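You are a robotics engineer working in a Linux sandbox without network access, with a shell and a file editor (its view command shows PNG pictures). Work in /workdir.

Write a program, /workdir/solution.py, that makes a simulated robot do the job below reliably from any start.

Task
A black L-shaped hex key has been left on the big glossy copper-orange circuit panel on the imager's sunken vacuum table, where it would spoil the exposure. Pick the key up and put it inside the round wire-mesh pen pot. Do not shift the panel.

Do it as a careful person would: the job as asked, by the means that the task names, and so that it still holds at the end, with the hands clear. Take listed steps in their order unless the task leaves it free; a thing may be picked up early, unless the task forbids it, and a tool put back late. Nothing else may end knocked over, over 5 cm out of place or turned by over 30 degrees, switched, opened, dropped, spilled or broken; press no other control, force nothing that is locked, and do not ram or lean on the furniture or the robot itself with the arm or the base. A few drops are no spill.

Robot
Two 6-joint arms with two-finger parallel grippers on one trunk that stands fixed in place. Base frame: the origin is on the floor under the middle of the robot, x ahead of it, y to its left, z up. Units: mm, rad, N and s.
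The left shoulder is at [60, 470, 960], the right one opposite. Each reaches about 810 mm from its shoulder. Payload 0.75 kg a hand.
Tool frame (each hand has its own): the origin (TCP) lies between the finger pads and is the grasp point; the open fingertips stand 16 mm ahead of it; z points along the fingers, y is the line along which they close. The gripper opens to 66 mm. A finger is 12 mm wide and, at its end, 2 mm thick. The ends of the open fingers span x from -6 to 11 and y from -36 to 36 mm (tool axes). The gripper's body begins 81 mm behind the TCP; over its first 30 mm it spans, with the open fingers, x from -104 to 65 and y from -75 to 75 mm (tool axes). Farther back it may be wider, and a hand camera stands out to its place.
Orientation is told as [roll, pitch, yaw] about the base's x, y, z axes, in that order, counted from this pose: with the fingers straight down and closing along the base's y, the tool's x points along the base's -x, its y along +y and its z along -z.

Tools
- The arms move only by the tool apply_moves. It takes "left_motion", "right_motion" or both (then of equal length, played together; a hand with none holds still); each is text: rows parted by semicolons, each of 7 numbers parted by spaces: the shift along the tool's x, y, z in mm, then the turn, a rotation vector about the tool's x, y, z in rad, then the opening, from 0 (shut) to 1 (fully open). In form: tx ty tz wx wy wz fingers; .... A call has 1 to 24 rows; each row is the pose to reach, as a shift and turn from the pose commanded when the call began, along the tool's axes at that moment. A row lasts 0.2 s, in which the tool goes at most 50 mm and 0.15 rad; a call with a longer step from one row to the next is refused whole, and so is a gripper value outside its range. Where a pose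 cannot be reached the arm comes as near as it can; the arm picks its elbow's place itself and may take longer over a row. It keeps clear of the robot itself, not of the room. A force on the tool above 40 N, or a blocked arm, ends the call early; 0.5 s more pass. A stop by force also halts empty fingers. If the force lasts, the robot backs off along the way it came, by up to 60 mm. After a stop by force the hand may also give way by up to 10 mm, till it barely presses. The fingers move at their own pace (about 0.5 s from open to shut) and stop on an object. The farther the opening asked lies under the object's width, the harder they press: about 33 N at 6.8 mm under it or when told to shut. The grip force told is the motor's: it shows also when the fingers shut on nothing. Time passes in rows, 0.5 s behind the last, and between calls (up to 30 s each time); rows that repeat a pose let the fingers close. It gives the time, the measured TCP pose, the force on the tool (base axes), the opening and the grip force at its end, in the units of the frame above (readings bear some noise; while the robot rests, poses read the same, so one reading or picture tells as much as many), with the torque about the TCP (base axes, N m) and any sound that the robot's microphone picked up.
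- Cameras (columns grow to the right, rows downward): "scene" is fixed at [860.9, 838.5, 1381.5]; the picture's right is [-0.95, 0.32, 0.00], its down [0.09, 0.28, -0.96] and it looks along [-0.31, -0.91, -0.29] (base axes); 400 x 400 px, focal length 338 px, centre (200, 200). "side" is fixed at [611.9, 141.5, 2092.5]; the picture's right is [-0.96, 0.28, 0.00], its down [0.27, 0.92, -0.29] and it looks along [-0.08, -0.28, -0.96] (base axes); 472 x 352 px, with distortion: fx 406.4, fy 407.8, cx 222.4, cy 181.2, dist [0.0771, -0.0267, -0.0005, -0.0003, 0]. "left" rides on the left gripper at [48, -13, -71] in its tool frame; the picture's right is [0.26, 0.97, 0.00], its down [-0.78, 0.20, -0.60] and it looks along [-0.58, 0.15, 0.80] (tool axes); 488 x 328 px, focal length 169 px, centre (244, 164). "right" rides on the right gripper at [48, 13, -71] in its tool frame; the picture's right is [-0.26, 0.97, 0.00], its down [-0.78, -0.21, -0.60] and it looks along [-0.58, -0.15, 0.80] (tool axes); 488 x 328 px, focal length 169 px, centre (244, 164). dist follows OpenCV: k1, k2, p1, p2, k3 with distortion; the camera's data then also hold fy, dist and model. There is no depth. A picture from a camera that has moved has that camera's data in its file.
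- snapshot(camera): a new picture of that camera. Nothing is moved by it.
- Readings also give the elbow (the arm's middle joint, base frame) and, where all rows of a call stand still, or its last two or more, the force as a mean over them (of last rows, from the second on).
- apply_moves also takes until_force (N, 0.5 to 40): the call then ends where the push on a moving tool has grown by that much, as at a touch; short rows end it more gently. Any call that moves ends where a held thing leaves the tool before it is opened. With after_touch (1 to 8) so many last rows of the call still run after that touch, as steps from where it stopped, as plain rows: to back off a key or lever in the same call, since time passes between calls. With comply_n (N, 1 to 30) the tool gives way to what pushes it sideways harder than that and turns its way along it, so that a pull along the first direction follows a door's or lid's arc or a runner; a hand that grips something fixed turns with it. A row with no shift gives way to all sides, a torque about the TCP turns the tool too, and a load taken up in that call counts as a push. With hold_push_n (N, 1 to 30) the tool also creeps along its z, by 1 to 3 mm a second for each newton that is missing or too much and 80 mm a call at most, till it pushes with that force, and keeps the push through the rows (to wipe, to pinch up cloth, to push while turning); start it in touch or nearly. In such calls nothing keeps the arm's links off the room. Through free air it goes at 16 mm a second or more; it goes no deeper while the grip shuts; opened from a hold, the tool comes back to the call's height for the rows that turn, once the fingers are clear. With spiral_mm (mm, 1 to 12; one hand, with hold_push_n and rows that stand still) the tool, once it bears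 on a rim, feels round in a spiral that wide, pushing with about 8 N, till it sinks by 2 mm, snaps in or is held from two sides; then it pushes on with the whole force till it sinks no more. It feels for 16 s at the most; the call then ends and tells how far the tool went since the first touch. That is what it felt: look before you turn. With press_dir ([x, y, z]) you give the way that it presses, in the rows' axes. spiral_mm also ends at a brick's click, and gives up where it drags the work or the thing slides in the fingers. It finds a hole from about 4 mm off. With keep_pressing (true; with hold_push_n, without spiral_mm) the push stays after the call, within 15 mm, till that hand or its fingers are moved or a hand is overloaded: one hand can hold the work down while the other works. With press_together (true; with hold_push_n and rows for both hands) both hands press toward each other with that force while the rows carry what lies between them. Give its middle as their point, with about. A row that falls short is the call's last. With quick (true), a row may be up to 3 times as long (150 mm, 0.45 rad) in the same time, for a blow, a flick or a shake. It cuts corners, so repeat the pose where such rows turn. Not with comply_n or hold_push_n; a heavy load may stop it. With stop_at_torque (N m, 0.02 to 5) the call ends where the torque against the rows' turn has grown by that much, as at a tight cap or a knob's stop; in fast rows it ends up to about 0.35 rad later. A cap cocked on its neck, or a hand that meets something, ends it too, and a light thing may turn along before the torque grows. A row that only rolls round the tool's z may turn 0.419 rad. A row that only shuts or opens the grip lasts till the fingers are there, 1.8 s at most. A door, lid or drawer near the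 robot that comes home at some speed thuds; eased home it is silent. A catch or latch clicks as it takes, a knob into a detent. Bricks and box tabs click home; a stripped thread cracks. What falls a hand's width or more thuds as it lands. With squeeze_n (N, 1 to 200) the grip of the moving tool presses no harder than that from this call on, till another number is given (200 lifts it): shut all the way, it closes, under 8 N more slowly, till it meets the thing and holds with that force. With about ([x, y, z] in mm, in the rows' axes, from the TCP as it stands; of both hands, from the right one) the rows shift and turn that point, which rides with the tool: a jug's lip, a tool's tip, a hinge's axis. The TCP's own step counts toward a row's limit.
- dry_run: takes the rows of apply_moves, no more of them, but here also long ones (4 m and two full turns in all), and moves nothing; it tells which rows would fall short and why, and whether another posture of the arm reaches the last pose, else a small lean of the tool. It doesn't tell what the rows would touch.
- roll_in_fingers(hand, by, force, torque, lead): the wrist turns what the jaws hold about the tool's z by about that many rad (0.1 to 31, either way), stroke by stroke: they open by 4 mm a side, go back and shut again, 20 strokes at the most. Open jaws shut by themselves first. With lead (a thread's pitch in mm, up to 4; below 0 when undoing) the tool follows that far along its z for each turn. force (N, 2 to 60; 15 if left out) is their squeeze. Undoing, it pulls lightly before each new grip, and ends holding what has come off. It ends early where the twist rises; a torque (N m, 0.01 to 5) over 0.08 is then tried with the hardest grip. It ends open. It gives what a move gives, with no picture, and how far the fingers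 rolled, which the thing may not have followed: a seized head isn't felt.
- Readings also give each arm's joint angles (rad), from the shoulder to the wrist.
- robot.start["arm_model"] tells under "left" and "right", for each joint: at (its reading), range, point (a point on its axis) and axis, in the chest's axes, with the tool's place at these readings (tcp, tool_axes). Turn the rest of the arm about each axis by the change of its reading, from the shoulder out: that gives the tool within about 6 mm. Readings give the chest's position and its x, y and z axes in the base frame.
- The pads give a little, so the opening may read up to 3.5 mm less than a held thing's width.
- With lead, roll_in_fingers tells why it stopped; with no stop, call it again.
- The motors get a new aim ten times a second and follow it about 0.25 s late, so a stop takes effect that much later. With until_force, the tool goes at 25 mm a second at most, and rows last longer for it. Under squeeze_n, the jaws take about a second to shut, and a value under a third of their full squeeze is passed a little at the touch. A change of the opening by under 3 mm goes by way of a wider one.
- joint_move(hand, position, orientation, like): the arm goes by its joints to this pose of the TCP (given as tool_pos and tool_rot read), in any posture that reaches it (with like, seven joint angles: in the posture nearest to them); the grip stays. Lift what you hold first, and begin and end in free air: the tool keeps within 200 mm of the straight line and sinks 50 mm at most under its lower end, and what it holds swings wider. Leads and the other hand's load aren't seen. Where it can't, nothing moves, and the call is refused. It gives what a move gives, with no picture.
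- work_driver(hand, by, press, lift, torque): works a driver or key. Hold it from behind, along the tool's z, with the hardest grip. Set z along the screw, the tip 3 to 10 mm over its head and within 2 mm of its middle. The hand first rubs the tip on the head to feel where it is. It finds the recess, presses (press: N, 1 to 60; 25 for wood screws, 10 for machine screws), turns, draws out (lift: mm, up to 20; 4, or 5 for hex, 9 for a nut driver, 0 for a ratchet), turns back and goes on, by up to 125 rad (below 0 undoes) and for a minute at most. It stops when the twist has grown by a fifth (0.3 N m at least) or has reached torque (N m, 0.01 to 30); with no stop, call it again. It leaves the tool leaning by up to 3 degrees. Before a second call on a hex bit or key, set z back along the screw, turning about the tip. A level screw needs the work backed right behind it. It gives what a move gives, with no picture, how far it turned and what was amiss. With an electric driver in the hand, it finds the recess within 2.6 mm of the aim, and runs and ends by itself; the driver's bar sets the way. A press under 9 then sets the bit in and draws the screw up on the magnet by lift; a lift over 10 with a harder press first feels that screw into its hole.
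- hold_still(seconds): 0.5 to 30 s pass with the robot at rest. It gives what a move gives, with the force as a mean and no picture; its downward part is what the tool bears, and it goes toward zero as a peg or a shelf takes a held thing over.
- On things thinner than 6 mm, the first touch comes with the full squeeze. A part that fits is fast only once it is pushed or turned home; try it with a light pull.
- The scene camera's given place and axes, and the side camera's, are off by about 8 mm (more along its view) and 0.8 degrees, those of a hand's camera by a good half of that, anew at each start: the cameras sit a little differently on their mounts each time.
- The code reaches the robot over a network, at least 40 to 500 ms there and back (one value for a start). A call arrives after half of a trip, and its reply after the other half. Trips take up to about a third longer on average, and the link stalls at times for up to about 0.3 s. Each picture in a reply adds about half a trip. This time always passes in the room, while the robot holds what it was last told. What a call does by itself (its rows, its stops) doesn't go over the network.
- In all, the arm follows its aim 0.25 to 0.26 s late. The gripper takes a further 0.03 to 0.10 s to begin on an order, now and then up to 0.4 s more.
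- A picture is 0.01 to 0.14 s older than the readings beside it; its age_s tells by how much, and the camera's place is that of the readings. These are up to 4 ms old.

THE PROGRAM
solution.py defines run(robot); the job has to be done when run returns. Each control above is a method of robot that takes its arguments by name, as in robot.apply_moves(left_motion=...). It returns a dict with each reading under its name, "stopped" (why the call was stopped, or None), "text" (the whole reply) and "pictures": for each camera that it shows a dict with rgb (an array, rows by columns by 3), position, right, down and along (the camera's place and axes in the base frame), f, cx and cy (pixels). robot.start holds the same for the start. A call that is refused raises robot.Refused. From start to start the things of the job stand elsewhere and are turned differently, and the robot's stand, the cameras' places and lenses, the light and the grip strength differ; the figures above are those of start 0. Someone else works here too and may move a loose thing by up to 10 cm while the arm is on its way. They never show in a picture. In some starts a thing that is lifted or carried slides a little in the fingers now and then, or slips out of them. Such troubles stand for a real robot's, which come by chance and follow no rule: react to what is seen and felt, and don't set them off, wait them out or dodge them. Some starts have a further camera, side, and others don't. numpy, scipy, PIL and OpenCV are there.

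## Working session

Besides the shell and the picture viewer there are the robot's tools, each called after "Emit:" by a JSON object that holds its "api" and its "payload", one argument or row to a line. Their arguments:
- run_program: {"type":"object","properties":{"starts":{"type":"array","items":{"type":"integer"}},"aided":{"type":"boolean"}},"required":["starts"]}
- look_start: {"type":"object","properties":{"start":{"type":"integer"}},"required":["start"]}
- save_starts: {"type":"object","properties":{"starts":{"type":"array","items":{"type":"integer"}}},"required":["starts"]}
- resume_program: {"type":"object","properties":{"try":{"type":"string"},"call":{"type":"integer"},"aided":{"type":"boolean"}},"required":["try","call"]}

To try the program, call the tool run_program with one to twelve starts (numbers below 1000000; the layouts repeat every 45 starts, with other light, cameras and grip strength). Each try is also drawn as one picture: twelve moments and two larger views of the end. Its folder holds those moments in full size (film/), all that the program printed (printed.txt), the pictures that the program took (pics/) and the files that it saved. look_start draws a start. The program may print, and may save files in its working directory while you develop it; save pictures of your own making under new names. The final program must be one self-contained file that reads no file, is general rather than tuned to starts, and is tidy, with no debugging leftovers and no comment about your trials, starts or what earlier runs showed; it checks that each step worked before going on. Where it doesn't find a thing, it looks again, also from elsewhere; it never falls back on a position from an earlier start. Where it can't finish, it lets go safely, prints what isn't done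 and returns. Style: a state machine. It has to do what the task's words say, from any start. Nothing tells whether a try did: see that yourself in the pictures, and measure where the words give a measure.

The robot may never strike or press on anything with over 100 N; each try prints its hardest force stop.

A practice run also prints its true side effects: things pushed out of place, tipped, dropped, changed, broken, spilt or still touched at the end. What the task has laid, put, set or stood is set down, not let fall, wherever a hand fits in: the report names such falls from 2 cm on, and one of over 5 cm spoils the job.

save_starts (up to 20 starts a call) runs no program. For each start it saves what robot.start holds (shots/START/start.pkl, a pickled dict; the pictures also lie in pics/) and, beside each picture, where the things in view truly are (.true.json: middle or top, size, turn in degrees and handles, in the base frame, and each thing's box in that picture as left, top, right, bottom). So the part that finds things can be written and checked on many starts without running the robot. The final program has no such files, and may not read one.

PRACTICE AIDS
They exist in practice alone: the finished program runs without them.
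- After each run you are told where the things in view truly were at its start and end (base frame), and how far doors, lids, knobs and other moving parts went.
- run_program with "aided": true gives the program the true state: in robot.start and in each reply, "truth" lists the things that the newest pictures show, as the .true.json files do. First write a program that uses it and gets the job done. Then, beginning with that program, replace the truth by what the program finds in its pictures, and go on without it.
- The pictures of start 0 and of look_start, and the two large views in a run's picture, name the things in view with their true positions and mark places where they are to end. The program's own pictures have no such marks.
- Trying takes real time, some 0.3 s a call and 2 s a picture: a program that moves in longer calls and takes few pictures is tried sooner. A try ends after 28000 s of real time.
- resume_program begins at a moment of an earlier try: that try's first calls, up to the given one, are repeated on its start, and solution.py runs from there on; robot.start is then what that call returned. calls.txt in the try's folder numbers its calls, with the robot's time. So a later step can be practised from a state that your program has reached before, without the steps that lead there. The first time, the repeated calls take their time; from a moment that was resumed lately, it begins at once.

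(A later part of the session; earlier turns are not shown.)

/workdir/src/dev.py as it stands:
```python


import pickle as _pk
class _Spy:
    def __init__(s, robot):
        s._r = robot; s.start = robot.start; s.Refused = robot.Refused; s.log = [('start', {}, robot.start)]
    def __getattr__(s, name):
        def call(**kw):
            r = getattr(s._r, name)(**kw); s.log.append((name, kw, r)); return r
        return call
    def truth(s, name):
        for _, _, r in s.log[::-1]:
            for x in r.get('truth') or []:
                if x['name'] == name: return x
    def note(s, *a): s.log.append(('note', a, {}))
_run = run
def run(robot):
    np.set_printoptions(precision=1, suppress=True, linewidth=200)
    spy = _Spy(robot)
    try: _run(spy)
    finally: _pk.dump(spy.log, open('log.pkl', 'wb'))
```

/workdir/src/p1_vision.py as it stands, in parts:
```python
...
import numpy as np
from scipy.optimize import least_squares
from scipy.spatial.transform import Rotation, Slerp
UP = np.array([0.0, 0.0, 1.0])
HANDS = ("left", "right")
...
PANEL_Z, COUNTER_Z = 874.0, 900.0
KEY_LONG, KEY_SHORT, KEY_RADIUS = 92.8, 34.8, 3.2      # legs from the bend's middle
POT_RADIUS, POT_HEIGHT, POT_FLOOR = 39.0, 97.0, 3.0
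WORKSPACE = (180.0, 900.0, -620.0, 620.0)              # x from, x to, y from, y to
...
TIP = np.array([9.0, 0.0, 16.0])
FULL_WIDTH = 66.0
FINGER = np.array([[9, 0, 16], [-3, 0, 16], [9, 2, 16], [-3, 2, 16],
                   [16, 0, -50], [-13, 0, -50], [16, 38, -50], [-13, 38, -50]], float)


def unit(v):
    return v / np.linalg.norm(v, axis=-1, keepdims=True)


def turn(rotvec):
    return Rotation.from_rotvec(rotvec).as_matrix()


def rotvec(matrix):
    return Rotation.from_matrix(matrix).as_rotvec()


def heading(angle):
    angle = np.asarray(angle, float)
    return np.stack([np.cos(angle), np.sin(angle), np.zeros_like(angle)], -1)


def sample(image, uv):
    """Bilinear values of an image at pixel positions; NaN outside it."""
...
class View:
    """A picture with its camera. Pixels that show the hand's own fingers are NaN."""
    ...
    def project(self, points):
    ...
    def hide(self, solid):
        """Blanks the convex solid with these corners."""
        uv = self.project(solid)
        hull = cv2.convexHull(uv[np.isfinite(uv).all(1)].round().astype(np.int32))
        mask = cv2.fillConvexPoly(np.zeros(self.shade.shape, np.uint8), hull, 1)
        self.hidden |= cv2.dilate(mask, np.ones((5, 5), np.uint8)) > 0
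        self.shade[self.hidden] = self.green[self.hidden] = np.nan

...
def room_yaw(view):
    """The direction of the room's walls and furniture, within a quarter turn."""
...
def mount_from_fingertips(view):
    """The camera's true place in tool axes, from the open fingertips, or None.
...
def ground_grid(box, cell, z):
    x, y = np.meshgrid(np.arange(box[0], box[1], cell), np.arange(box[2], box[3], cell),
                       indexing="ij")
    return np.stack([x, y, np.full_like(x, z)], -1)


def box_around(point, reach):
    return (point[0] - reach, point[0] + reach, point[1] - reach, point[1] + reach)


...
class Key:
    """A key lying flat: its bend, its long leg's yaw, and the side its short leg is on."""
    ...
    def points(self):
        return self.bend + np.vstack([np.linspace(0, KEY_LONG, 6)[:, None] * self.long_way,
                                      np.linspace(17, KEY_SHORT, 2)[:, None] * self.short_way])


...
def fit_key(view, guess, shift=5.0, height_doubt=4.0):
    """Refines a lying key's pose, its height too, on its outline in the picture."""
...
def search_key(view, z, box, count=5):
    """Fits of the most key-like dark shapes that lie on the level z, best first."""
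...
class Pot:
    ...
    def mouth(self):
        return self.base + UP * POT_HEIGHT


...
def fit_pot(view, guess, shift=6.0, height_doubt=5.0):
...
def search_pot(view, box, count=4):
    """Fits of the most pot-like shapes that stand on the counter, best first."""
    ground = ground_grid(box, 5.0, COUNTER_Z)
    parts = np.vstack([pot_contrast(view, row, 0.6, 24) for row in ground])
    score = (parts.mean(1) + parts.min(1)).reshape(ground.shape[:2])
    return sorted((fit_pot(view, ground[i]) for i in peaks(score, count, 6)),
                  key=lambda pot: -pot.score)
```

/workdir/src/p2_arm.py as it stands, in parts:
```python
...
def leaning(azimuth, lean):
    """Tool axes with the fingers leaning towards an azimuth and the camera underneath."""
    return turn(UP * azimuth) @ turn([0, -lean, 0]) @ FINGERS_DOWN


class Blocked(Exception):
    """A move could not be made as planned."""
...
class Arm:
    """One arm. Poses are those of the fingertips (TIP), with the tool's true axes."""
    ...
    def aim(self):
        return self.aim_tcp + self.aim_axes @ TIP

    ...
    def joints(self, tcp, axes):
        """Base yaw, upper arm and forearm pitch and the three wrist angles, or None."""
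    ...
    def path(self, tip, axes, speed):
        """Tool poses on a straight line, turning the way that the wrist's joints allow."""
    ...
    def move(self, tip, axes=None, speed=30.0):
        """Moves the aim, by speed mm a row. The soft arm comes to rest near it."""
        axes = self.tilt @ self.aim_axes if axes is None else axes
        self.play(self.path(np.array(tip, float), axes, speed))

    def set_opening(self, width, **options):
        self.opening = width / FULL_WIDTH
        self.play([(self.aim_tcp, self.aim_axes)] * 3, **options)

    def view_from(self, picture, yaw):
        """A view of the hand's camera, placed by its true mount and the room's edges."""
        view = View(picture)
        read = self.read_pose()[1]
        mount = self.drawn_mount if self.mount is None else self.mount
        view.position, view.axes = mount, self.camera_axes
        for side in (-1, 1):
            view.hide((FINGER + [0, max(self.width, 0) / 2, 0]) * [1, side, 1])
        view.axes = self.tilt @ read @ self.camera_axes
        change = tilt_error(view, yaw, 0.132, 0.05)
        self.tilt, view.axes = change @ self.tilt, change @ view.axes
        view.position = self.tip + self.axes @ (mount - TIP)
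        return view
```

Emit:
{"api": "run_program", "payload": {
  "starts": [0,11,23],
  "aided": true
}}

```text
start 0: the program ran to its end; ended at 48 s after 38 calls; force stops 0; side effects: none; picture: runs/004_start0/film.png
truly, at the start (base frame, mm): large hex key middle [650.0, -130.0, 877.0], turned -90.0 degrees; pen pot middle [495.0, 189.0, 949.0], turned -92.0 degrees; circuit panel middle [794.0, -260.0, 873.0], turned -90.0 degrees; cordless mouse middle [448.0, -770.0, 920.0], turned -96.0 degrees; vacuum switch middle [350.0, -720.0, 801.0], turned to 0.0 degrees (shut 0.0, open 90.0); hard mouse mat middle [456.0, -797.0, 901.0], turned -89.0 degrees
truly, at the end (base frame, mm): large hex key middle [650.0, -130.0, 877.0], turned -90.0 degrees; pen pot middle [495.0, 189.0, 949.0], turned -92.0 degrees; circuit panel middle [794.0, -260.0, 873.0], turned -90.0 degrees; vacuum table middle [763.0, -274.0, 851.0], slid to 0.0 (shut 0.0, open 760.0)
truly, parts that move: vacuum switch turns from 0 (shut) to 90 (open) degrees: 0 at the start, 0 to 0 on the way, 0 at the end; vacuum table slides from 0 (shut) to 760 (open) mm: 0 at the start, 0 to 0 on the way, 0 at the end
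ulder); short by 686.0 mm and 0.0 rad; no clear posture reaches the last pose from here)
survey left tip [ 400.7  221.1 1151.7] err [0.7 1.1 1.7] tilt [ 2.  -1.1 -0.7] F [-18.0, 12.5, -18.5]
survey left tip [ 482.4  216.8 1137.5] err [  2.4  -3.2 -12.5] tilt [ 2.5 -1.8 -0.8] F [19.8, -15.0, 15.3]
mount [ 45.8 -10.  -63.7]
pot left tip [ 487.6  187.8 1069.7] err [  2.6  -1.2 -10.3] tilt [ 2.4 -1.7 -1.3] F [15.8, -11.7, 9.0]
survey right tip [ 401.4 -182.1 1119.1] err [ 1.4 -2.1 -0.9] tilt [-0.3 -2.8  5.2] F [-19.2, -15.9, -17.5]
survey right tip [ 477.8 -179.4 1099.2] err [-2.2  0.6 -0.8] tilt [-1.7 -2.6  5.2] F [-21.2, -15.3, -14.4]
survey right tip [ 577.9 -178.4 1071.6] err [-2.1  1.6  1.6] tilt [-2.7 -3.3  5.1] F [-12.8, -7.8, -4.1]
mount [ 50.8  16.  -74. ]
lean 45 0.3684762469068643
hover right tip [ 652.3 -173.7  964. ] err [-2.9  1.1  0. ] tilt [-4.6 -2.5  5.4] F [-14.7, -8.7, -0.3]
Key(bend=array([ 734.1, -344.3,  870.4]), yaw=np.float64(2.300098335305551), side=1, score=0.2739559109021156) [  99.9 -169.5   -6.6]
hover right tip [ 717.8 -357.4  901.4] err [ -0.6   0.8 -14. ] tilt [-5.  -2.2  5.9] F [12.6, 2.6, 1.7]
Key(bend=array([ 735.4, -340.3,  868.9]), yaw=np.float64(2.237545168689602), side=1, score=0.19482110512948464) [ 101.2 -165.5   -8.1]
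hover right tip [ 720.6 -357.   889.8] err [ 1.  -2.8  3.8] tilt [-4.9 -2.3  6.1] F [5.2, 0.2, 5.6]
Key(bend=array([ 732.6, -336.1,  861.5]), yaw=np.float64(2.308034235780876), side=1, score=0.18005695844441652) [  98.4 -161.3  -15.5]
12 t 27.5 tip-g [ 3.3 -6.4 16.3] F [5.7, 1.0, 6.6]
9 t 28.4 tip-g [ 3.5 -6.  11.9] F [3.0, -0.3, 6.1]
6 t 29.4 tip-g [ 3.8 -6.  11.1] F [1.9, 0.1, 6.8]
3 t 30.3 tip-g [ 5.  -5.6 11.1] F [-4.9, -1.4, 8.3]
0 t 31.2 tip-g [ 5.9 -5.7 11.2] F [3.0, 0.7, 9.7]
-3 t 32.1 tip-g [ 7.  -5.5 11.1] F [7.4, 1.0, 10.1]
-6 t 33.1 tip-g [ 7.8 -5.1 11.1] F [3.7, 1.2, 12.2]
-9 t 34.0 tip-g [ 8.5 -4.7 11. ] F [4.9, 1.0, 12.5]
touch right tip [ 725.6 -354.9  869.5] err [ 6.  -0.7 20. ] tilt [-5.2 -2.4  5.3] F [4.9, 1.0, 12.5]
tip-g [ 6.9 -5.  11.2] F [-11.5, -2.1, 4.9]
w 0.0 25.1 tip-g [ 6.3 -4.3 10.8]
shut right tip [ 723.4 -354.5  869.3] err [ 3.9 -0.3  7.8] tilt [-5.1 -2.4  6.4] F [-7.0, -1.8, 5.0]
w 0.0
lift right tip [ 717.2 -356.3  907.3] err [ -2.4  -2.1 -34.3] tilt [-4.9 -2.3  5.9] F [-1.5, -0.9, -9.0]
{'name': 'large hex key', 'centre': [650.0, -130.0, 877.0], 'size': [96.0, 38.0, 6.0], 'yaw': -90.0, 'tilt': 0, 'foot_top_z': [874.0, 880.0]} [ 717.2 -356.3  907.3]
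tip-g [ 5.8 -4.1 11.1]

start 11: the program ran to its end; ended at 49 s after 38 calls; force stops 0; side effects: none; picture: runs/004_start11/film.png
truly, at the start (base frame, mm): large hex key middle [497.0, -214.0, 878.0], turned -90.0 degrees; pen pot middle [340.0, 215.0, 949.0], turned -96.0 degrees; circuit panel middle [641.0, -344.0, 874.0], turned -90.0 degrees
truly, at the end (base frame, mm): large hex key middle [555.0, -172.0, 878.0], turned -108.0 degrees; pen pot middle [340.0, 215.0, 949.0], turned -96.0 degrees; circuit panel middle [641.0, -344.0, 874.0], turned -90.0 degrees; vacuum table middle [663.0, -275.0, 851.0], slid to 0.0 (shut 0.0, open 760.0)
truly, parts that move: vacuum table slides from 0 (shut) to 760 (open) mm: 0 at the start, 0 to 0 on the way, 0 at the end
r); short by 859.0 mm and 0.0 rad; no clear posture reaches the last pose from here)
survey left tip [ 401.3  220.3 1148.9] err [ 1.3  0.3 -1.1] tilt [-2.4 -0.5  1.9] F [-16.6, 12.2, -16.7]
survey left tip [ 481.4  219.  1149.7] err [ 1.4 -1.  -0.3] tilt [-3.  -0.4  1.3] F [5.3, -2.7, 8.7]
mount [ 42.  -12.6 -63.2]
pot left tip [ 333.2  213.4 1072.3] err [ 3.2 -1.6 -7.7] tilt [-3.2  0.4  2.3] F [9.8, -10.5, 6.2]
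survey right tip [ 399.6 -184.3 1121. ] err [-0.4 -4.3  1. ] tilt [-2.1 -2.6 -2. ] F [-17.3, -14.5, -15.6]
survey right tip [ 475.7 -181.9 1103.2] err [-4.3 -1.9  3.2] tilt [-2.  -2.3 -1.7] F [-19.3, -13.4, -12.6]
survey right tip [ 575.6 -181.4 1070.1] err [-4.4 -1.4  0.1] tilt [-2.  -2.4 -1.3] F [-22.6, -12.8, -10.6]
mount [ 51.1  17.  -71.4]
lean 20 0.624287598261843
hover right tip [ 502.8 -257.4  952.2] err [  0.6   1.4 -12.8] tilt [-2.3 -2.1  0.7] F [16.8, 9.4, 2.1]
Key(bend=array([ 485.2, -260.5,  873.7]), yaw=np.float64(1.6188602685854747), side=-1, score=0.4735325319000653) [ 4.  -1.7 -4.3]
hover right tip [ 505.9 -257.7  924.8] err [-0.3  1.8  6.1] tilt [-2.3 -2.1  0.9] F [1.8, 1.1, 6.1]
Key(bend=array([ 471.4, -265.9,  875.7]), yaw=np.float64(1.4714286621416715), side=-1, score=0.1424752959482638) [-9.8 -7.1 -2.3]
hover right tip [ 490.  -266.8  888.3] err [-2.6  2.9 -4.4] tilt [-2.5 -2.2  1.2] F [9.9, 5.1, 0.6]
Key(bend=array([ 473. , -246.8,  876.7]), yaw=np.float64(1.5255096390554626), side=-1, score=0.14069053643995097) [-8.2 12.  -1.3]
12 t 27.6 tip-g [ -3.  -19.2  12. ] F [6.7, 3.7, 3.9]
9 t 28.5 tip-g [ -2.5 -19.3  11. ] F [4.4, 4.0, 4.4]
6 t 29.4 tip-g [ -1.9 -19.   10.9] F [0.5, 1.3, 5.5]
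3 t 30.4 tip-g [ -1.2 -19.    8.7] F [1.6, 1.4, 5.3]
0 t 31.3 tip-g [ -0.9 -19.2   5.6] F [2.7, 1.9, 6.7]
-3 t 32.2 tip-g [ -0.8 -19.1   2.4] F [2.9, 1.6, 7.3]
-6 t 33.1 tip-g [ -0.2 -19.1   0.2] F [-0.4, 0.6, 7.7]
-9 t 34.0 tip-g [  0.5 -19.2   0.1] F [4.0, 3.4, 14.5]
touch right tip [ 494.4 -266.9  873.8] err [1.9 2.8 9.1] tilt [-2.3 -1.9  1.4] F [4.0, 3.4, 14.5]
tip-g [ -1.9 -20.4   0.1] F [-3.5, -3.0, -1.6]
w 0.0 25.2 tip-g [ -3.3 -21.2   0.2]
shut right tip [ 490.7 -268.9  873.9] err [-1.9  0.8 -2.8] tilt [-2.2 -1.9  1.5] F [-4.2, -4.0, -2.4]
w 0.0
lift right tip [ 490.8 -269.8  940.5] err [ -1.8  -0.  -16.2] tilt [-2.2 -2.1  0.9] F [-0.4, 1.1, -8.0]
{'name': 'large hex key', 'centre': [555.0, -172.0, 878.0], 'size': [96.0, 38.0, 6.0], 'yaw': -108.0, 'tilt': 0, 'foot_top_z': [875.0, 881.0]} [ 490.8 -269.8  940.5]
tip-g [ -0.5 -20.4   5.3]

start 23: the program crashed; ended at 6 s after 6 calls; force stops 0; side effects: none; picture: runs/004_start23/film.png
truly, at the start (base frame, mm): large hex key middle [685.0, -130.0, 877.0], turned -90.0 degrees; pen pot middle [506.0, 82.0, 950.0], turned 144.0 degrees; circuit panel middle [829.0, -260.0, 873.0], turned -90.0 degrees; cordless mouse middle [448.0, -770.0, 920.0], turned -96.0 degrees; hard mouse mat middle [455.0, -797.0, 901.0], turned -89.0 degrees; vacuum switch middle [350.0, -720.0, 801.0], turned to 0.0 degrees (shut 0.0, open 90.0); imager start button middle [353.0, -820.0, 800.0], slid to -0.0 (shut 0.0, open 4.0)
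truly, at the end (base frame, mm): large hex key middle [685.0, -130.0, 877.0], turned -90.0 degrees; pen pot middle [506.0, 82.0, 950.0], turned 144.0 degrees; circuit panel middle [829.0, -260.0, 873.0], turned -90.0 degrees; cordless mouse middle [448.0, -770.0, 920.0], turned -96.0 degrees
truly, parts that move: vacuum switch turns from 0 (shut) to 90 (open) degrees: 0 at the start, 0 to 0 on the way, 0 at the end; imager start button slides from 0 (shut) to 4 (open) mm: -0 at the start, -0 to -0 on the way, -0 at the end
right hand would fall short: row 2 (row 2: joint 5 at its end (1 is at the shoulder); short by 707.0 mm and 0.0 rad; no clear posture reaches the last pose from here)
survey left tip [ 398.4  222.1 1152.2] err [-1.6  2.1  2.2] tilt [-3.1  3.1 -1.3] F [-18.9, 12.3, -18.4]
survey left tip [ 484.   219.  1137.5] err [  4.   -1.  -12.5] tilt [-3.2  3.4 -0.6] F [20.2, -14.7, 15.2]
mount [ 47.9 -10.5 -69.5]
Traceback (most recent call last):
  File "solution.py", line 602, in run
    try: _run(spy)
         ~~~~^^^^^
  File "solution.py", line 556, in run
    L.move([pot[0]-10,pot[1],1080],leaning(D(-20),D(20)),40); look(L,'pot')
    ~~~~~~^^^^^^^^^^^^^^^^^^^^^^^^^^^^^^^^^^^^^^^^^^^^^^^^^^
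  File "solution.py", line 517, in move
    self.play(self.path(np.array(tip, float), axes, speed))
              ~~~~~~~~~^^^^^^^^^^^^^^^^^^^^^^^^^^^^^^^^^^^
  File "solution.py", line 481, in path
    raise Blocked("the pose is out of the %s arm's reach" % self.name)
<run_path>.Blocked: the pose is out of the left arm's reach
```

```bash
cd /workdir; cat > lv.py <<'E'
import pickle,sys,cv2,numpy as np,glob
def load(run):
    return pickle.load(open(glob.glob(f'/workdir/runs/{run}/log.pkl')[0],'rb'))
def sheet(ims,cols,out='/workdir/v/a.png',scale=1,gamma=1,labels=None):
    ims=[cv2.resize(i,None,fx=scale,fy=scale,interpolation=cv2.INTER_CUBIC if scale>1 else cv2.INTER_AREA) if scale!=1 else i for i in ims]
    H=max(i.shape[0] for i in ims);W=max(i.shape[1] for i in ims)
    rows=(len(ims)+cols-1)//cols
    M=np.zeros((rows*H,cols*W,3),np.uint8)
    for i,im in enumerate(ims):
        if im.ndim==2: im=np.dstack([im]*3)
        M[i//cols*H:i//cols*H+im.shape[0],i%cols*W:i%cols*W+im.shape[1]]=im
        cv2.putText(M,str(labels[i] if labels else i),(i%cols*W+3,i//cols*H+16),0,0.5,(0,255,0),2)
    M=(255*(M/255.)**gamma).astype('uint8')
    cv2.imwrite(out,M[:,:,::-1])
E
cat > a7.py <<'E'
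import sys; sys.path.insert(0,'src')
from p1_vision import *; from lv import *
exec(open('src/p2_arm.py').read())
ims=[]
for run in('004_start0','004_start11'):
    L=load(run)
    class Rb: start=L[0][2]
    A={h:Arm(Rb,h) for h in HANDS}
    for n,a,r in L:
        if n=='note' and a[0]=='mount': A[a[1]].mount=a[2]
    last=None;o=[]
    for n,a,r in L:
        if 'left_tool_pos' in r: last=r
        if n=='snapshot':
            arm=A[a['camera']];arm.reading=last
            v=arm.view_from(r['pictures'][a['camera']],0.)
            im=v.rgb.astype('uint8').copy()
            c,_=cv2.findContours(v.hidden.astype('uint8'),cv2.RETR_LIST,cv2.CHAIN_APPROX_SIMPLE); cv2.drawContours(im,c,-1,(0,255,255),1)
            o.append(im)
    ims+=o[:7]+[o[-1]] if run=='004_start0' else o[5:9]
sheet(ims,4,scale=0.9)
E
python3 a7.py
```

```text
(no output)
```

View /workdir/v/a.png

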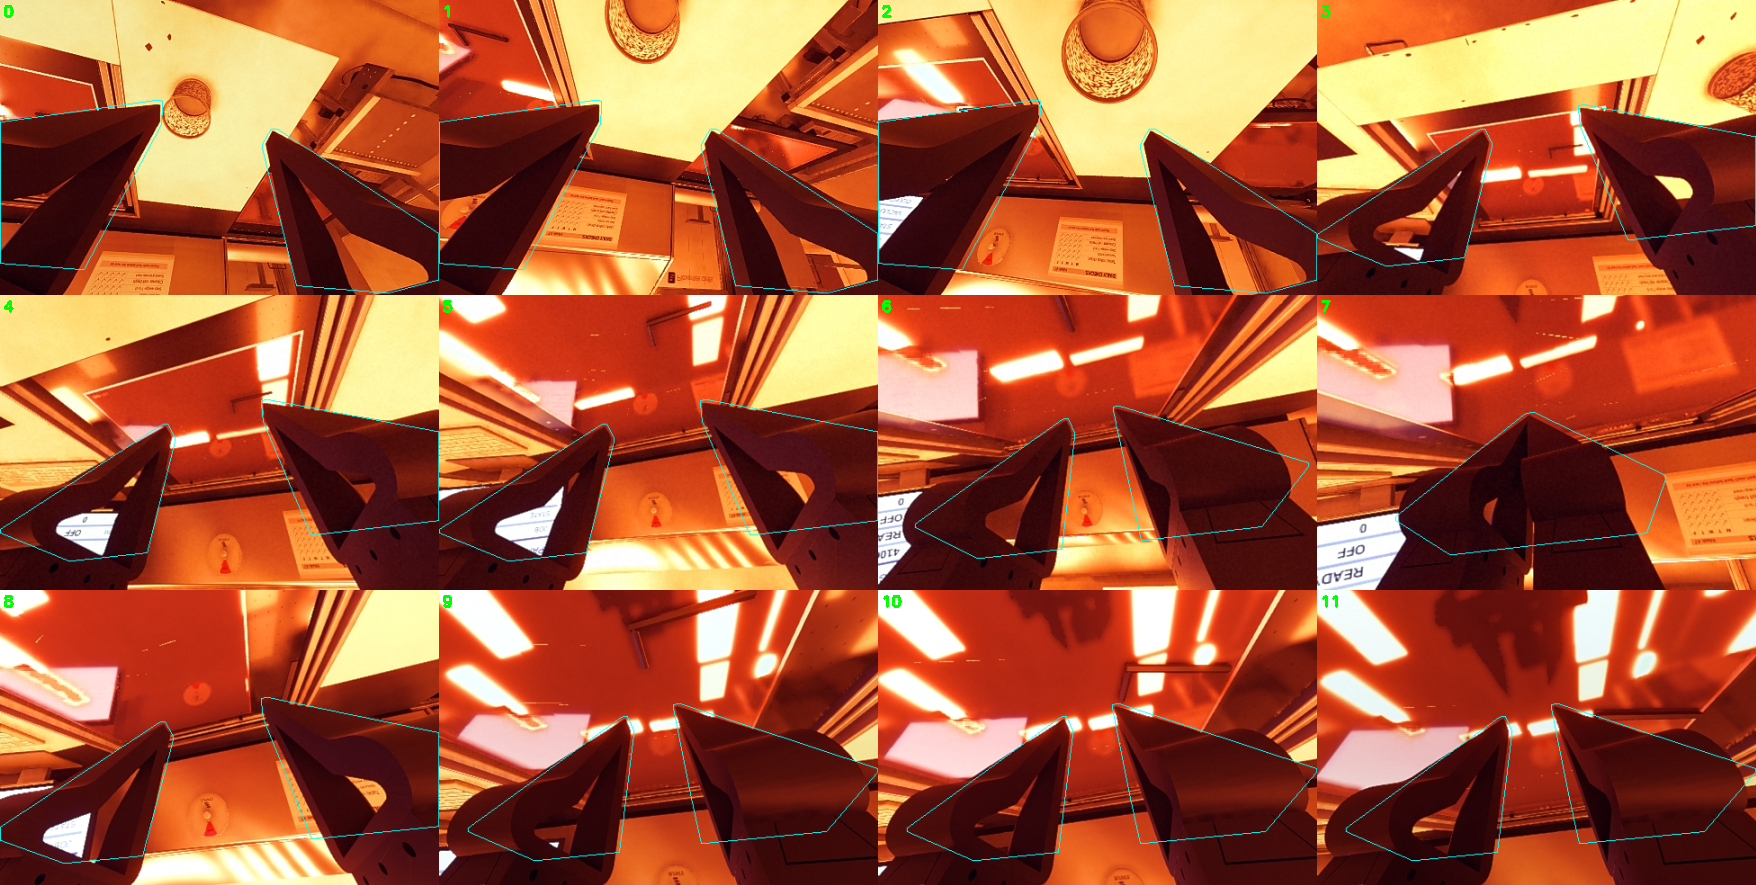

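```bash
cd /workdir; python3 - <<'E'
s=open('src/p1_vision.py').read()
s=s.replace('''                   [16, 0, -50], [-13, 0, -50], [16, 38, -50], [-13, 38, -50]], float)
''','''                   [16, 0, -50], [-11, 0, -50], [16, 36, -50], [-11, 36, -50]], float)
CARRIAGE = np.array([[x, y, z] for x in (-40, 16) for y in (0, 40) for z in (-40, -81)], float)
BODY = np.array([[x, y, z] for x in (-104, -50, 10, 65) for y in (-75, -25, 25, 75)
                 for z in (-81, -111)]
                + [[x, y, z] for x in (-45, 45) for y in (-45, 45) for z in (-155, -200, -240)], float)
''')
open('src/p1_vision.py','w').write(s)
s=open('src/p2_arm.py').read()
s=s.replace('''            view.hide((FINGER + [0, max(self.width, 0) / 2, 0]) * [1, side, 1])
''','''            for solid in (FINGER, CARRIAGE):
                view.hide((solid + [0, max(self.width, 0) / 2, 0]) * [1, side, 1])
''')
open('src/p2_arm.py','w').write(s)
E
cat > src/p3_plan.py <<'E'


# ---------------------------------------------------------------------------- planning

GRASP_WIDTH, RELEASE_WIDTH = 34.0, 13.0
UPRIGHT_LEAN = np.radians(45)       # of the hand that will turn the key upright
UPRIGHT_GRIP = KEY_LONG - 17        # where it holds the long leg, from the bend
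CARRY_Z = COUNTER_Z + 30
SAFE_Z = COUNTER_Z + POT_HEIGHT + 90
MIN_EASE = 0.1


def fingers(width):
    """Points along the fingers' edges, in tool axes."""
    edges = np.linspace(FINGER[:4], FINGER[4:], 23).reshape(-1, 3) + [0, width / 2, 0]
    return np.vstack([edges, edges * [1, -1, 1]])


HAND = np.vstack([BODY, fingers(GRASP_WIDTH)[::9]]) - TIP


class Counter:
    """A map of the pale counter top, voted for by the pictures that show it."""
    CELL = 5.0

    def __init__(self):
        self.ground = ground_grid(WORKSPACE, self.CELL, COUNTER_Z)
        self.pale, self.seen = np.zeros((2,) + self.ground.shape[:2])
        self.inland = self.offshore = self.pale

    def add(self, view):
        green = sample(view.green, view.project(self.ground))
        ray = view.position - self.ground
        seen = np.isfinite(green) & (unit(ray)[..., 2] > 0.4)
        if seen.sum() < 50:
            return
        weight = seen * (300 / np.linalg.norm(ray, axis=-1))
        self.pale += weight * (green > 0.8 * max(np.percentile(green[seen], 90), 190))
        self.seen += weight
        top = (self.pale > 0.6 * self.seen).astype(np.uint8)
        top = cv2.morphologyEx(top, cv2.MORPH_CLOSE, np.ones((3, 3), np.uint8))
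        top = cv2.morphologyEx(top, cv2.MORPH_OPEN, np.ones((9, 9), np.uint8))
        top = cv2.morphologyEx(top, cv2.MORPH_CLOSE, np.ones((7, 7), np.uint8))
        self.inland = distance_transform_edt(np.pad(top, 1))[1:-1, 1:-1] * self.CELL
        self.offshore = distance_transform_edt(1 - top) * self.CELL

    def margin(self, points):
        """How far points lie inside the counter's edges; negative off the counter."""
        index = np.round((points[..., :2] - self.ground[0, 0, :2]) / self.CELL).astype(int)
        i, j = np.moveaxis(index.clip(0, np.array(self.inland.shape) - 1), -1, 0)
        return self.inland[i, j] - self.offshore[i, j]


@dataclass
class Grasp:
    """A pinch across one leg, with the fingers leaning along that leg."""
    arm: Arm
    on_long_leg: bool
    place: float        # along the leg, from the bend
    towards: int        # 1: the fingers point at the leg's free end; -1: at the bend
    lean: float
    upright: bool = False

    def pose(self, key):
        leg = key.long_way if self.on_long_leg else key.short_way
        way = leg * self.towards
        slope = np.tan(max(self.lean, 0.01))
        pad_middle = (min(12 * np.cos(self.lean), 3 / slope) - 3 * slope) / 2
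        tip = key.bend + leg * self.place - way * pad_middle - UP * KEY_RADIUS
        return tip, leaning(np.arctan2(way[1], way[0]), self.lean)

    def stations(self, key):
        """The fingertips' places on the way in, from which the camera sees the key."""
        tip, axes = self.pose(key)
        return [tip - 110 * axes[:, 2] + UP * 10, tip - 30 * axes[:, 2] + UP * 15, tip]


def clears_pot(points, pot, gap=30.0):
    low = points[:, 2] < pot.mouth[2] + gap
    return not (low & (np.linalg.norm((points - pot.base)[:, :2], axis=1) < POT_RADIUS + gap)).any()


def grasp_ease(grasp, key, pot, counter):
    """The arm's ease over a grasp's way in; negative where the hand would meet something."""
    axes = grasp.pose(key)[1]
    stations = grasp.stations(key)
    ease = min(grasp.arm.ease(tip, axes) for tip in stations + [stations[-1] + UP * 60])
    if ease < 0 or not all(clears_pot(tip + HAND @ axes.T, pot) for tip in stations):
        return -1.0
    body = stations[-1] + (BODY - TIP) @ axes.T
    if ((body[:, 2] < COUNTER_Z + 10) & (counter.margin(body) > -15)).any():
        return -1.0
    return ease


def upright_grasps(arm):
    return [Grasp(arm, True, UPRIGHT_GRIP, -1, UPRIGHT_LEAN - np.radians(less), True)
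            for less in (0, 7)]


def lifting_grasps(arms, key, pot, counter):
    """Possible grasps for shifting the key, the steadiest first."""
    ranked = []
    for arm in arms:
        for on_long_leg, place in ((True, 32.0), (False, 20.0)):
            for towards in (1, -1):
                for lean in np.radians(np.arange(10, 53, 3)):
                    grasp = Grasp(arm, on_long_leg, place, towards, lean)
                    ease = grasp_ease(grasp, key, pot, counter)
                    if ease > 0:
                        ranked.append((3 * min(ease, 0.25) - lean + 0.1 * on_long_leg, grasp))
    return [grasp for _, grasp in sorted(ranked, key=lambda pair: -pair[0])]


def relay_place(grasp, key, taker, pot, counter):
    """Where on the counter to lay the key so that the taker can turn it upright, or None."""
    spots = counter.ground[::2, ::2].reshape(-1, 3)
    spots = spots[(counter.margin(spots) > 25)
                  & (np.linalg.norm(spots - grasp.arm.shoulder, axis=1) < 760)
                  & (np.linalg.norm(spots - taker.shoulder, axis=1) < 760)]
    options = []
    for swing in np.radians(np.arange(-180, 180, 15)):
        shape = Key(UP * KEY_RADIUS, key.yaw + swing, key.side)
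        margin = counter.margin(spots[:, None] + shape.points()).min(1)
        travel = np.linalg.norm(spots + shape.middle - key.middle, axis=1)
        worth = np.minimum(margin, 45) - 0.04 * travel - 4 * abs(swing)
        options += [(w, spot, shape) for w, spot, m in zip(worth, spots, margin) if m > 22]
    start, start_axes = grasp.pose(key)
    for _, spot, shape in sorted(options, key=lambda option: -option[0]):
        laid = replace(shape, bend=spot + shape.bend)
        tip, axes = grasp.pose(laid)
        if min(grasp.arm.ease(tip + UP * rise, axes) for rise in (0, 60)) < MIN_EASE:
            continue
        if not clears_pot(laid.points(), pot, 45):
            continue
        if not all(grasp_ease(upright_grasps(taker)[0], replace(laid, yaw=laid.yaw + slack),
                              pot, counter) > MIN_EASE + 0.05 for slack in (-0.15, 0.15)):
            continue
        load = np.vstack([HAND, (key.points() - start) @ start_axes])
        way = [start + share * (tip - start) + (turn(UP * share * (laid.yaw - key.yaw))
               @ start_axes @ load.T).T for share in np.linspace(0.1, 1, 10)]
        if all(clears_pot(points, pot) for points in way + [way[-1] - 80 * axes[:, 2]]):
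            return laid
    return None


def stand_offset(axes, load):
    """The fingertips' offset from the pot's base with the key centred on its floor,
    and the room that then remains to the wall."""
    key, hand = load @ axes.T, (fingers(RELEASE_WIDTH) - TIP) @ axes.T
    height = POT_FLOOR + KEY_RADIUS - key[:, 2].min()
    inside = hand[hand[:, 2] + height < POT_HEIGHT + 4]
    rounded = (key[:, None] + KEY_RADIUS * heading(np.arange(8) * np.pi / 4)).reshape(-1, 3)
    (x, y), radius = cv2.minEnclosingCircle(np.vstack([rounded, inside])[:, :2].astype(np.float32))
    return np.array([-x, -y, height]), POT_RADIUS - 1.5 - radius


def standing_axes(arm, load, pot):
    """The hand's axes for standing the held key in the pot, or None."""
    best, best_worth = None, -np.inf
    now = arm.joints(arm.aim_tcp, arm.aim_axes)
    for lean in np.radians(np.arange(15, 61, 5)):
        for roll in np.radians([-12, -6, 0, 6, 12]):
            shape = turn([roll, 0, 0]) @ leaning(0, -lean)
            offset, room = stand_offset(shape, load)
            for azimuth in np.radians(np.arange(0, 360, 10)):
                spin = turn(UP * azimuth)
                axes, tip = spin @ shape, pot.base + spin @ offset
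                above = tip + UP * (POT_HEIGHT + 35)
                ease = min(arm.ease(p, axes) for p in (tip, above, above + spin[:, 0] * 55))
                if ease > 0 and room > 0:
                    twist = abs(arm.joints(tip - axes @ TIP, axes)[5] - now[5])
                    worth = room + 40 * min(ease, 0.25) - 0.7 * twist
                    if worth > best_worth:
                        best, best_worth = axes, worth
    return best


def viewing_pose(arm, point, distance, swing=0.0):
    """A pose from which the point lies in the part of the picture that the fingers leave free."""
    away = point - arm.shoulder
    for lean in np.radians(np.arange(5, 56, 5)):
        axes = leaning(np.arctan2(away[1], away[0]) + swing, lean)
        tip = point - axes @ (distance * unit(np.array([-0.2, 0, 1])) + arm.drawn_mount - TIP)
        if arm.ease(tip, axes) > 0.2:
            return tip, axes
    return None
E
sed -i 's/^from scipy.optimize import least_squares$/from scipy.ndimage import distance_transform_edt\nfrom scipy.optimize import least_squares/' src/p1_vision.py
cat > src/p4_job.py <<'E'


# ---------------------------------------------------------------------------- the job

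KEY_SEEN, POT_SEEN = 0.4, 0.3


class GiveUp(Exception):
    """The job cannot be finished."""


class Job:
    """The state machine. Each state does one step, checks it and returns the next state."""

    def __init__(self, robot):
        self.robot = robot
        self.arms = [Arm(robot, name) for name in HANDS]
        self.yaw = room_yaw(View(robot.start["pictures"]["scene"]))
        self.counter = Counter()
        self.key = self.pot = self.grasp = self.load = None

    def say(self, *a):
        self.robot.note('say', ' '.join(str(np.round(x, 2)) if isinstance(x, (float, np.ndarray, np.floating)) else str(x) for x in a))

    def look(self, arm):
        picture = self.robot.snapshot(camera=arm.name)["pictures"][arm.name]
        view = arm.view_from(picture, self.yaw)
        self.robot.note('view', arm.name, view.position, view.axes, arm.tip, arm.width, arm.mount, arm.tilt)
        return view

    def travel(self, arm, tip, axes):
        """Takes an empty hand to a pose, over everything that stands on the station."""
        for other in self.arms:
            if other is not arm:
                self.park(other)
        self.fly(arm, tip, axes)

    def fly(self, arm, tip, axes):
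        tip = np.array(tip, float)
        if arm.aim[2] < SAFE_Z - 1:
            self.withdraw(arm)
        over = self.raised(arm, tip, axes)
        arm.move(over, axes, 40)
        if tip[2] < SAFE_Z:
            arm.move(tip, axes, 25)

    @staticmethod
    def raised(arm, tip, axes):
        """The place at a safe height over the tip, or as near to that as the arm reaches."""
        over = np.r_[tip[:2], max(tip[2], SAFE_Z)]
        inward = unit((arm.shoulder - tip) * [1, 1, 0])
        for back in range(0, 200, 10):
            if arm.ease(over + inward * back, axes) > MIN_EASE:
                return over + inward * back
        return over

    def withdraw(self, arm):
        arm.move(self.raised(arm, arm.aim, arm.tilt @ arm.aim_axes), None, 30)

    def park(self, arm):
        home = arm.shoulder + [240, 0, 200]
        if np.linalg.norm(arm.aim - home) > 40:
            self.fly(arm, home, leaning(0, 0))

    def settle(self, arm, tip, axes, speed=15.0, slack=2.0, rounds=3):
        """Moves until the fingertips themselves, not only their aim, are over the place."""
        arm.move(tip, axes, speed)
        for _ in range(rounds):
            miss = (tip - arm.tip) * [1, 1, 0]
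            if np.linalg.norm(miss) < slack:
                break
            arm.move(arm.aim + miss.clip(-8, 8), None, 10)

    def rise(self, arm, z, speed=12.0):
        """Raises the fingertips to a height; the arm hangs well under a rising aim."""
        for extra in (15, 3, 3, 3):
            if arm.tip[2] < z - 4:
                arm.move(arm.aim + UP * (z - arm.tip[2] + extra), None, speed)

    def touch_down(self, arm, tip, doubt):
        """Lowers the hand until it is held up, then takes the weight off. Gives the height."""
        drift = (arm.aim - arm.tip).clip(-4, 4) * [1, 1, 0]
        arm.move(tip + drift + UP * 7, None, 8)
        for _ in range(int(doubt + 25) // 2):
            before = arm.tip
            miss = ((tip - before) * [0.5, 0.5, 0]).clip(-1.5, 1.5) * (before[2] > tip[2] + 3)
            arm.move(arm.aim + miss - UP * 2.5, None, 5)
            lag = arm.tip[2] - arm.aim[2]
            self.say('  touch', arm.tip - tip, 'lag', lag, 'F', arm.reading[arm.name + '_contact_force'])
            if before[2] - arm.tip[2] < 0.7 and lag > (4 if arm.tip[2] < tip[2] + 4 else 10):
                arm.move(arm.aim + UP * lag * 0.9, None, 5)
                return arm.tip[2]
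            if arm.tip[2] < tip[2] - doubt:
                break
        raise Blocked("nothing bears the hand where a surface should be")

    # ---- states

    def survey(self):
        for arm in self.arms:
            views = []
            for x, z, lean in ((380, 1140, 0), (480, 1120, 18)):
                self.travel(arm, [x, arm.sign * 190, z], leaning(0, np.radians(lean)))
                views.append((arm.reading, self.robot.snapshot(camera=arm.name)["pictures"][arm.name]))
            stack = [self.robot.start["pictures"][arm.name]] + [p for _, p in views]
            view = View(dict(stack[0], rgb=np.max([p["rgb"] for p in stack], 0)))
            view.position, view.axes = arm.drawn_mount, arm.camera_axes
            arm.mount = mount_from_fingertips(view)
            self.say('mount', arm.name, arm.mount)
            for arm.reading, picture in views:
                view = arm.view_from(picture, self.yaw)
                self.robot.note('sview', arm.name, view.position, view.axes, arm.tip, arm.width, arm.mount, arm.tilt, picture)
                self.counter.add(view)
            if arm.name == 'left':
                self.find_pot()
        return self.find_key

    @property
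    def taker(self):
        return min(self.arms, key=lambda arm: np.linalg.norm(arm.shoulder - self.pot.base))

    def find_pot(self):
        hint = np.array(self.robot.truth('pen pot')['centre']) - UP * 49
        arm = self.arms[0]
        self.travel(arm, *viewing_pose(arm, hint + UP * 50, 260))
        view = self.look(arm)
        self.pot = search_pot(view, box_around(hint, 40), 1)[0]
        self.say('pot', self.pot.base - hint, self.pot.score)

    def find_key(self):
        self.robot.snapshot(camera='scene')
        t = self.robot.truth('large hex key')
        hint = np.array(t['centre'])
        arm = min(self.arms, key=lambda arm: np.linalg.norm(arm.shoulder - hint))
        self.travel(arm, *viewing_pose(arm, hint, 220))
        view = self.look(arm)
        keys = search_key(view, hint[2] - 3, box_around(hint, 90), 2)
        self.key = keys[0]
        self.say('key', self.key.bend, self.key.yaw, self.key.side, [round(k.score, 2) for k in keys])
        return self.choose_grasp

    def choose_grasp(self):
        if self.key.bend[2] > (PANEL_Z + COUNTER_Z) / 2 + KEY_RADIUS:
            for self.grasp in upright_grasps(self.taker):
                if grasp_ease(self.grasp, self.key, self.pot, self.counter) > 0:
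                    return self.approach
        for self.grasp in lifting_grasps(self.arms, self.key, self.pot, self.counter)[:12]:
            if relay_place(self.grasp, self.key, self.taker, self.pot, self.counter):
                return self.approach
        raise GiveUp("no hand can take the key where it lies")

    def approach(self):
        grasp, arm = self.grasp, self.grasp.arm
        self.say('grasp', arm.name, grasp.on_long_leg, grasp.towards, np.degrees(grasp.lean), grasp.upright)
        arm.opening = GRASP_WIDTH / FULL_WIDTH
        self.travel(arm, grasp.stations(self.key)[0], grasp.pose(self.key)[1])
        for station in (0, 1, 1):
            if station:
                self.settle(arm, grasp.stations(self.key)[station], grasp.pose(self.key)[1], rounds=1)
            key = fit_key(self.look(arm), self.key, *((8, 6) if station == 0 else (3, 4)))
            self.say('fit', key.bend, key.yaw, key.score)
            self.robot.note('key', key.bend, key.yaw, key.side, key.score)
            if key.score < KEY_SEEN - 0.1:
                return self.find_key
            self.key = key
        return self.pinch

    def pinch(self):
        grasp, arm = self.grasp, self.grasp.arm
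        tip, axes = grasp.pose(self.key)
        self.settle(arm, np.r_[tip[:2], arm.aim[2] - 8], axes, 10, rounds=1)
        self.touch_down(arm, tip, 12)
        key = fit_key(self.look(arm), self.key, 2, 2)
        self.robot.note('key', key.bend, key.yaw, key.side, key.score)
        self.say('at touch', arm.tip - tip, 'key', key.bend - self.key.bend, key.score, np.degrees(rotvec(arm.axes @ axes.T)))
        arm.set_opening(0)
        self.say('width', arm.width, arm.reading[arm.name + '_finger_force'])
        if arm.width < 1.5:
            arm.set_opening(GRASP_WIDTH)
            self.rise(arm, CARRY_Z)
            return self.find_key
        tip, axes = grasp.pose(self.key)
        self.load = (self.key.points() - tip) @ axes
        arm.holding = True
        self.rise(arm, CARRY_Z, 8)
        self.look(arm)
        self.say('lifted', arm.tip, arm.width, self.robot.truth('large hex key'))
        return self.carry_to_pot if grasp.upright else self.lay_down

    def lay_down(self):
        grasp, arm = self.grasp, self.grasp.arm
        laid = relay_place(grasp, self.key, self.taker, self.pot, self.counter)
        tip, axes = grasp.pose(laid)
        self.say('relay', laid.bend, np.degrees(laid.yaw), self.counter.margin(laid.points()).min())
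        arm.move(np.r_[tip[:2], arm.aim[2]], axes, 15)
        self.look(arm)
        arm.move(arm.aim, axes, 15)
        self.touch_down(arm, tip, 14)
        arm.holding = False
        arm.set_opening(RELEASE_WIDTH + 7)
        self.rise(arm, CARRY_Z)
        self.key = laid
        arm.move(grasp.stations(laid)[0], None, 20)
        key = fit_key(self.look(arm), laid, 6, 5)
        self.robot.note('key', key.bend, key.yaw, key.side, key.score)
        self.say('laid', key.bend - laid.bend, key.yaw - laid.yaw, key.score, self.robot.truth('large hex key'))
        if key.score < KEY_SEEN:
            return self.find_key
        self.key = key
        return self.choose_grasp

    def carry_to_pot(self):
        arm = self.grasp.arm
        axes = standing_axes(arm, self.load, self.pot)
        if axes is None:
            raise GiveUp("the hand cannot reach into the pot")
        offset, room = stand_offset(axes, self.load)
        self.say('stand', offset, room, 'z', axes[:, 2])
        aside = -55 * unit(axes[:, 0] * [1, 1, 0])
        hover = self.pot.base + offset + UP * (POT_HEIGHT + 25)
        arm.move(self.raised(arm, np.r_[arm.aim[:2], hover[2] + 25], arm.tilt @ arm.aim_axes), None, 20)
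        arm.move(hover + aside + UP * 15, axes, 15)
        self.robot.snapshot(camera='scene')
        self.say('carried', arm.tip, arm.width, self.robot.truth('large hex key'))
        for shift in (1, 0.6):
            view = self.look(arm)
            pot = fit_pot(view, self.pot.base, 8 * shift)
            self.robot.note('pot', pot.base, pot.score)
            self.say('pot', pot.base, pot.score)
            self.pot = pot
            hover = self.pot.base + offset + UP * (POT_HEIGHT + 20)
            self.settle(arm, hover + aside * (shift == 1) * 0.7, axes)
        self.look(arm)
        tip = self.pot.base + stand_offset(arm.axes, self.load)[0]
        self.settle(arm, tip + UP * (POT_HEIGHT - 25), None, 8, rounds=1)
        self.look(arm)
        self.touch_down(arm, tip, 15)
        self.look(arm)
        self.robot.snapshot(camera='scene')
        self.say('in pot', arm.tip - tip, arm.width, self.robot.truth('large hex key'))
        arm.holding = False
        arm.set_opening(RELEASE_WIDTH)
        self.rise(arm, self.pot.mouth[2] + 50, 8)
        return self.check

    def check(self):
        arm = self.grasp.arm
        arm.opening = 1.0
        self.travel(arm, *viewing_pose(arm, self.pot.base + UP * 50, 230))
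        self.look(arm)
        self.park(arm)
        return None

    def run(self):
        state = self.survey
        for _ in range(25):
            try:
                self.say('STATE', state.__name__)
                state = state()
            except Slipped:
                self.say('slipped')
                state = self.find_key
            if state is None:
                return


def run(robot):
    Job(robot).run()
E
cat > b.sh <<'E'
cd /workdir; cat src/p1_vision.py src/p2_arm.py src/p3_plan.py src/p4_job.py src/dev.py > solution.py; python3 -c "import ast;ast.parse(open('/workdir/solution.py').read())"
E
cat > say.py <<'E'
import sys,re; from lv import load
L=load(sys.argv[1]); pat=sys.argv[2] if len(sys.argv)>2 else '.'; t=0
for n,a,r in L:
    t=r.get('t',t)
    if r.get('stopped'): print(t,'STOPPED',r['stopped'])
    if n=='note' and a[0]=='say' and re.search(pat,a[1]): print('%.0f'%t,re.sub(r"'name': 'large hex key', |'size': \[96.0, 38.0, 6.0\], |, 'box.*",'',a[1]))
E
sh b.sh
```

```text
(no output)
```

Emit:
{"api": "run_program", "payload": {
  "starts": [0],
  "aided": true
}}

```text
start 0: the program crashed; ended at 84 s after 67 calls; force stops 0; side effects: none; picture: runs/005_start0/film.png
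truly, at the start (base frame, mm): large hex key middle [650.0, -130.0, 877.0], turned -90.0 degrees; pen pot middle [495.0, 189.0, 949.0], turned -92.0 degrees; circuit panel middle [794.0, -260.0, 873.0], turned -90.0 degrees; cordless mouse middle [448.0, -770.0, 920.0], turned -96.0 degrees; vacuum switch middle [350.0, -720.0, 801.0], turned to 0.0 degrees (shut 0.0, open 90.0); hard mouse mat middle [456.0, -797.0, 901.0], turned -89.0 degrees
truly, at the end (base frame, mm): large hex key middle [579.0, -184.0, 877.0], turned -122.0 degrees; pen pot middle [495.0, 189.0, 949.0], turned -92.0 degrees; circuit panel middle [794.0, -260.0, 873.0], turned -90.0 degrees; vacuum table middle [763.0, -274.0, 851.0], slid to 0.0 (shut 0.0, open 760.0)
truly, parts that move: vacuum switch turns from 0 (shut) to 90 (open) degrees: 0 at the start, 0 to 0 on the way, 0 at the end; vacuum table slides from 0 (shut) to 760 (open) mm: 0 at the start, 0 to 0 on the way, 0 at the end
Traceback (most recent call last):
  File "solution.py", line 1016, in run
    try: _run(spy)
         ~~~~^^^^^
  File "solution.py", line 996, in run
    Job(robot).run()
    ~~~~~~~~~~~~~~^^
  File "solution.py", line 987, in run
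    state = state()
  File "solution.py", line 863, in find_key
    self.travel(arm, *viewing_pose(arm, hint, 220))
    ~~~~~~~~~~~^^^^^^^^^^^^^^^^^^^^^^^^^^^^^^^^^^^^
  File "solution.py", line 764, in travel
    self.fly(arm, tip, axes)
    ~~~~~~~~^^^^^^^^^^^^^^^^
  File "solution.py", line 769, in fly
    self.withdraw(arm)
    ~~~~~~~~~~~~~^^^^^
  File "solution.py", line 786, in withdraw
    arm.move(self.raised(arm, arm.aim, arm.tilt @ arm.aim_axes), None, 30)
    ~~~~~~~~^^^^^^^^^^^^^^^^^^^^^^^^^^^^^^^^^^^^^^^^^^^^^^^^^^^^^^^^^^^^^^
  File "solution.py", line 522, in move
    self.play(self.path(np.array(tip, float), axes, speed))
    ~~~~~~~~~^^^^^^^^^^^^^^^^^^^^^^^^^^^^^^^^^^^^^^^^^^^^^^
  File "solution.py", line 517, in play
    raise Blocked(self.reading["stopped"])
<run_path>.Blocked: stopped in row 1 (right hand): the held thing left the tool; the commanded pose is now the measured one
```

```bash
cd /workdir; python3 say.py '005_*'
```

```text
0 STATE survey
4 mount left [ 45.8 -10.  -63.7]
6 pot [-3.7  1.4  3. ] 0.28
14 mount right [ 51.   16.2 -74.2]
14 STATE find_key
18 key [ 637.2 -176.8  869. ] 1.57 -1 [0.4, 0.19]
18 STATE choose_grasp
18 STATE approach
18 grasp right False 1 43.0 False
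25 fit [ 640.6 -185.3  869.6] 1.61 0.85
29 fit [ 636.3 -184.6  869.5] 1.57 0.57
31 fit [ 638.3 -185.6  869.6] 1.59 0.66
31 STATE pinch
35   touch [ 1.  -0.1  5.1] lag 0.62 F [5.8, 3.9, 5.7]
36   touch [ 0.9 -0.1  4. ] lag 2.02 F [4.9, 4.1, 6.0]
37   touch [ 1.5 -0.1  3.6] lag 4.14 F [9.2, 7.5, 7.1]
38 at touch [ 1.6 -0.1  3.6] key [1.7 0.5 0.8] 0.47 [-0.3 -0.3  0.3]
40 width 4.8 32.7
44 lifted [ 657.7 -187.3  932.1] 4.8 {'centre': [650.0, -134.0, 939.0], 'yaw': -91.0, 'tilt': 3, 'foot_top_z': [933.0, 944.0]}
44 STATE lay_down
44 relay [ 390.  -180.   903.2] 91.02 40.0
48.3 STOPPED stopped in row 15 (right hand): the held thing left the tool; the commanded pose is now the measured one
48 slipped
48 STATE find_key
55 key [ 531.5 -194.1  875.3] 0.91 1 [0.54, 0.24]
55 STATE choose_grasp
55 STATE approach
55 grasp right True 1 13.0 False
61 fit [ 531.4 -194.1  876.7] 0.93 0.82
64 fit [ 530.2 -194.8  878.6] 0.92 0.41
66 fit [ 530.2 -194.7  878. ] 0.92 0.46
66 STATE pinch
71   touch [1.  0.6 6.9] lag 2.36 F [5.6, 3.2, 6.2]
72   touch [0.5 0.3 4.8] lag 2.76 F [5.9, 3.3, 5.3]
73   touch [-0.   0.1  2. ] lag 2.47 F [5.9, 1.9, 6.0]
74   touch [-0.2  0.4  1.2] lag 4.16 F [4.9, 1.7, 6.2]
75   touch [-0.5  0.7 -0.1] lag 5.35 F [-0.4, -1.0, 7.6]
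76   touch [ 0.5  1.3 -0.2] lag 7.83 F [6.8, 3.4, 11.3]
77 at touch [ 0.2  1.3 -0.2] key [ 5.5  3.5 -4.6] 0.64 [ 0.5 -0.5  0. ]
79 width 4.8 32.7
82 slipped
82 STATE find_key
83.7 STOPPED stopped in row 1 (right hand): the held thing left the tool; the commanded pose is now the measured one
```

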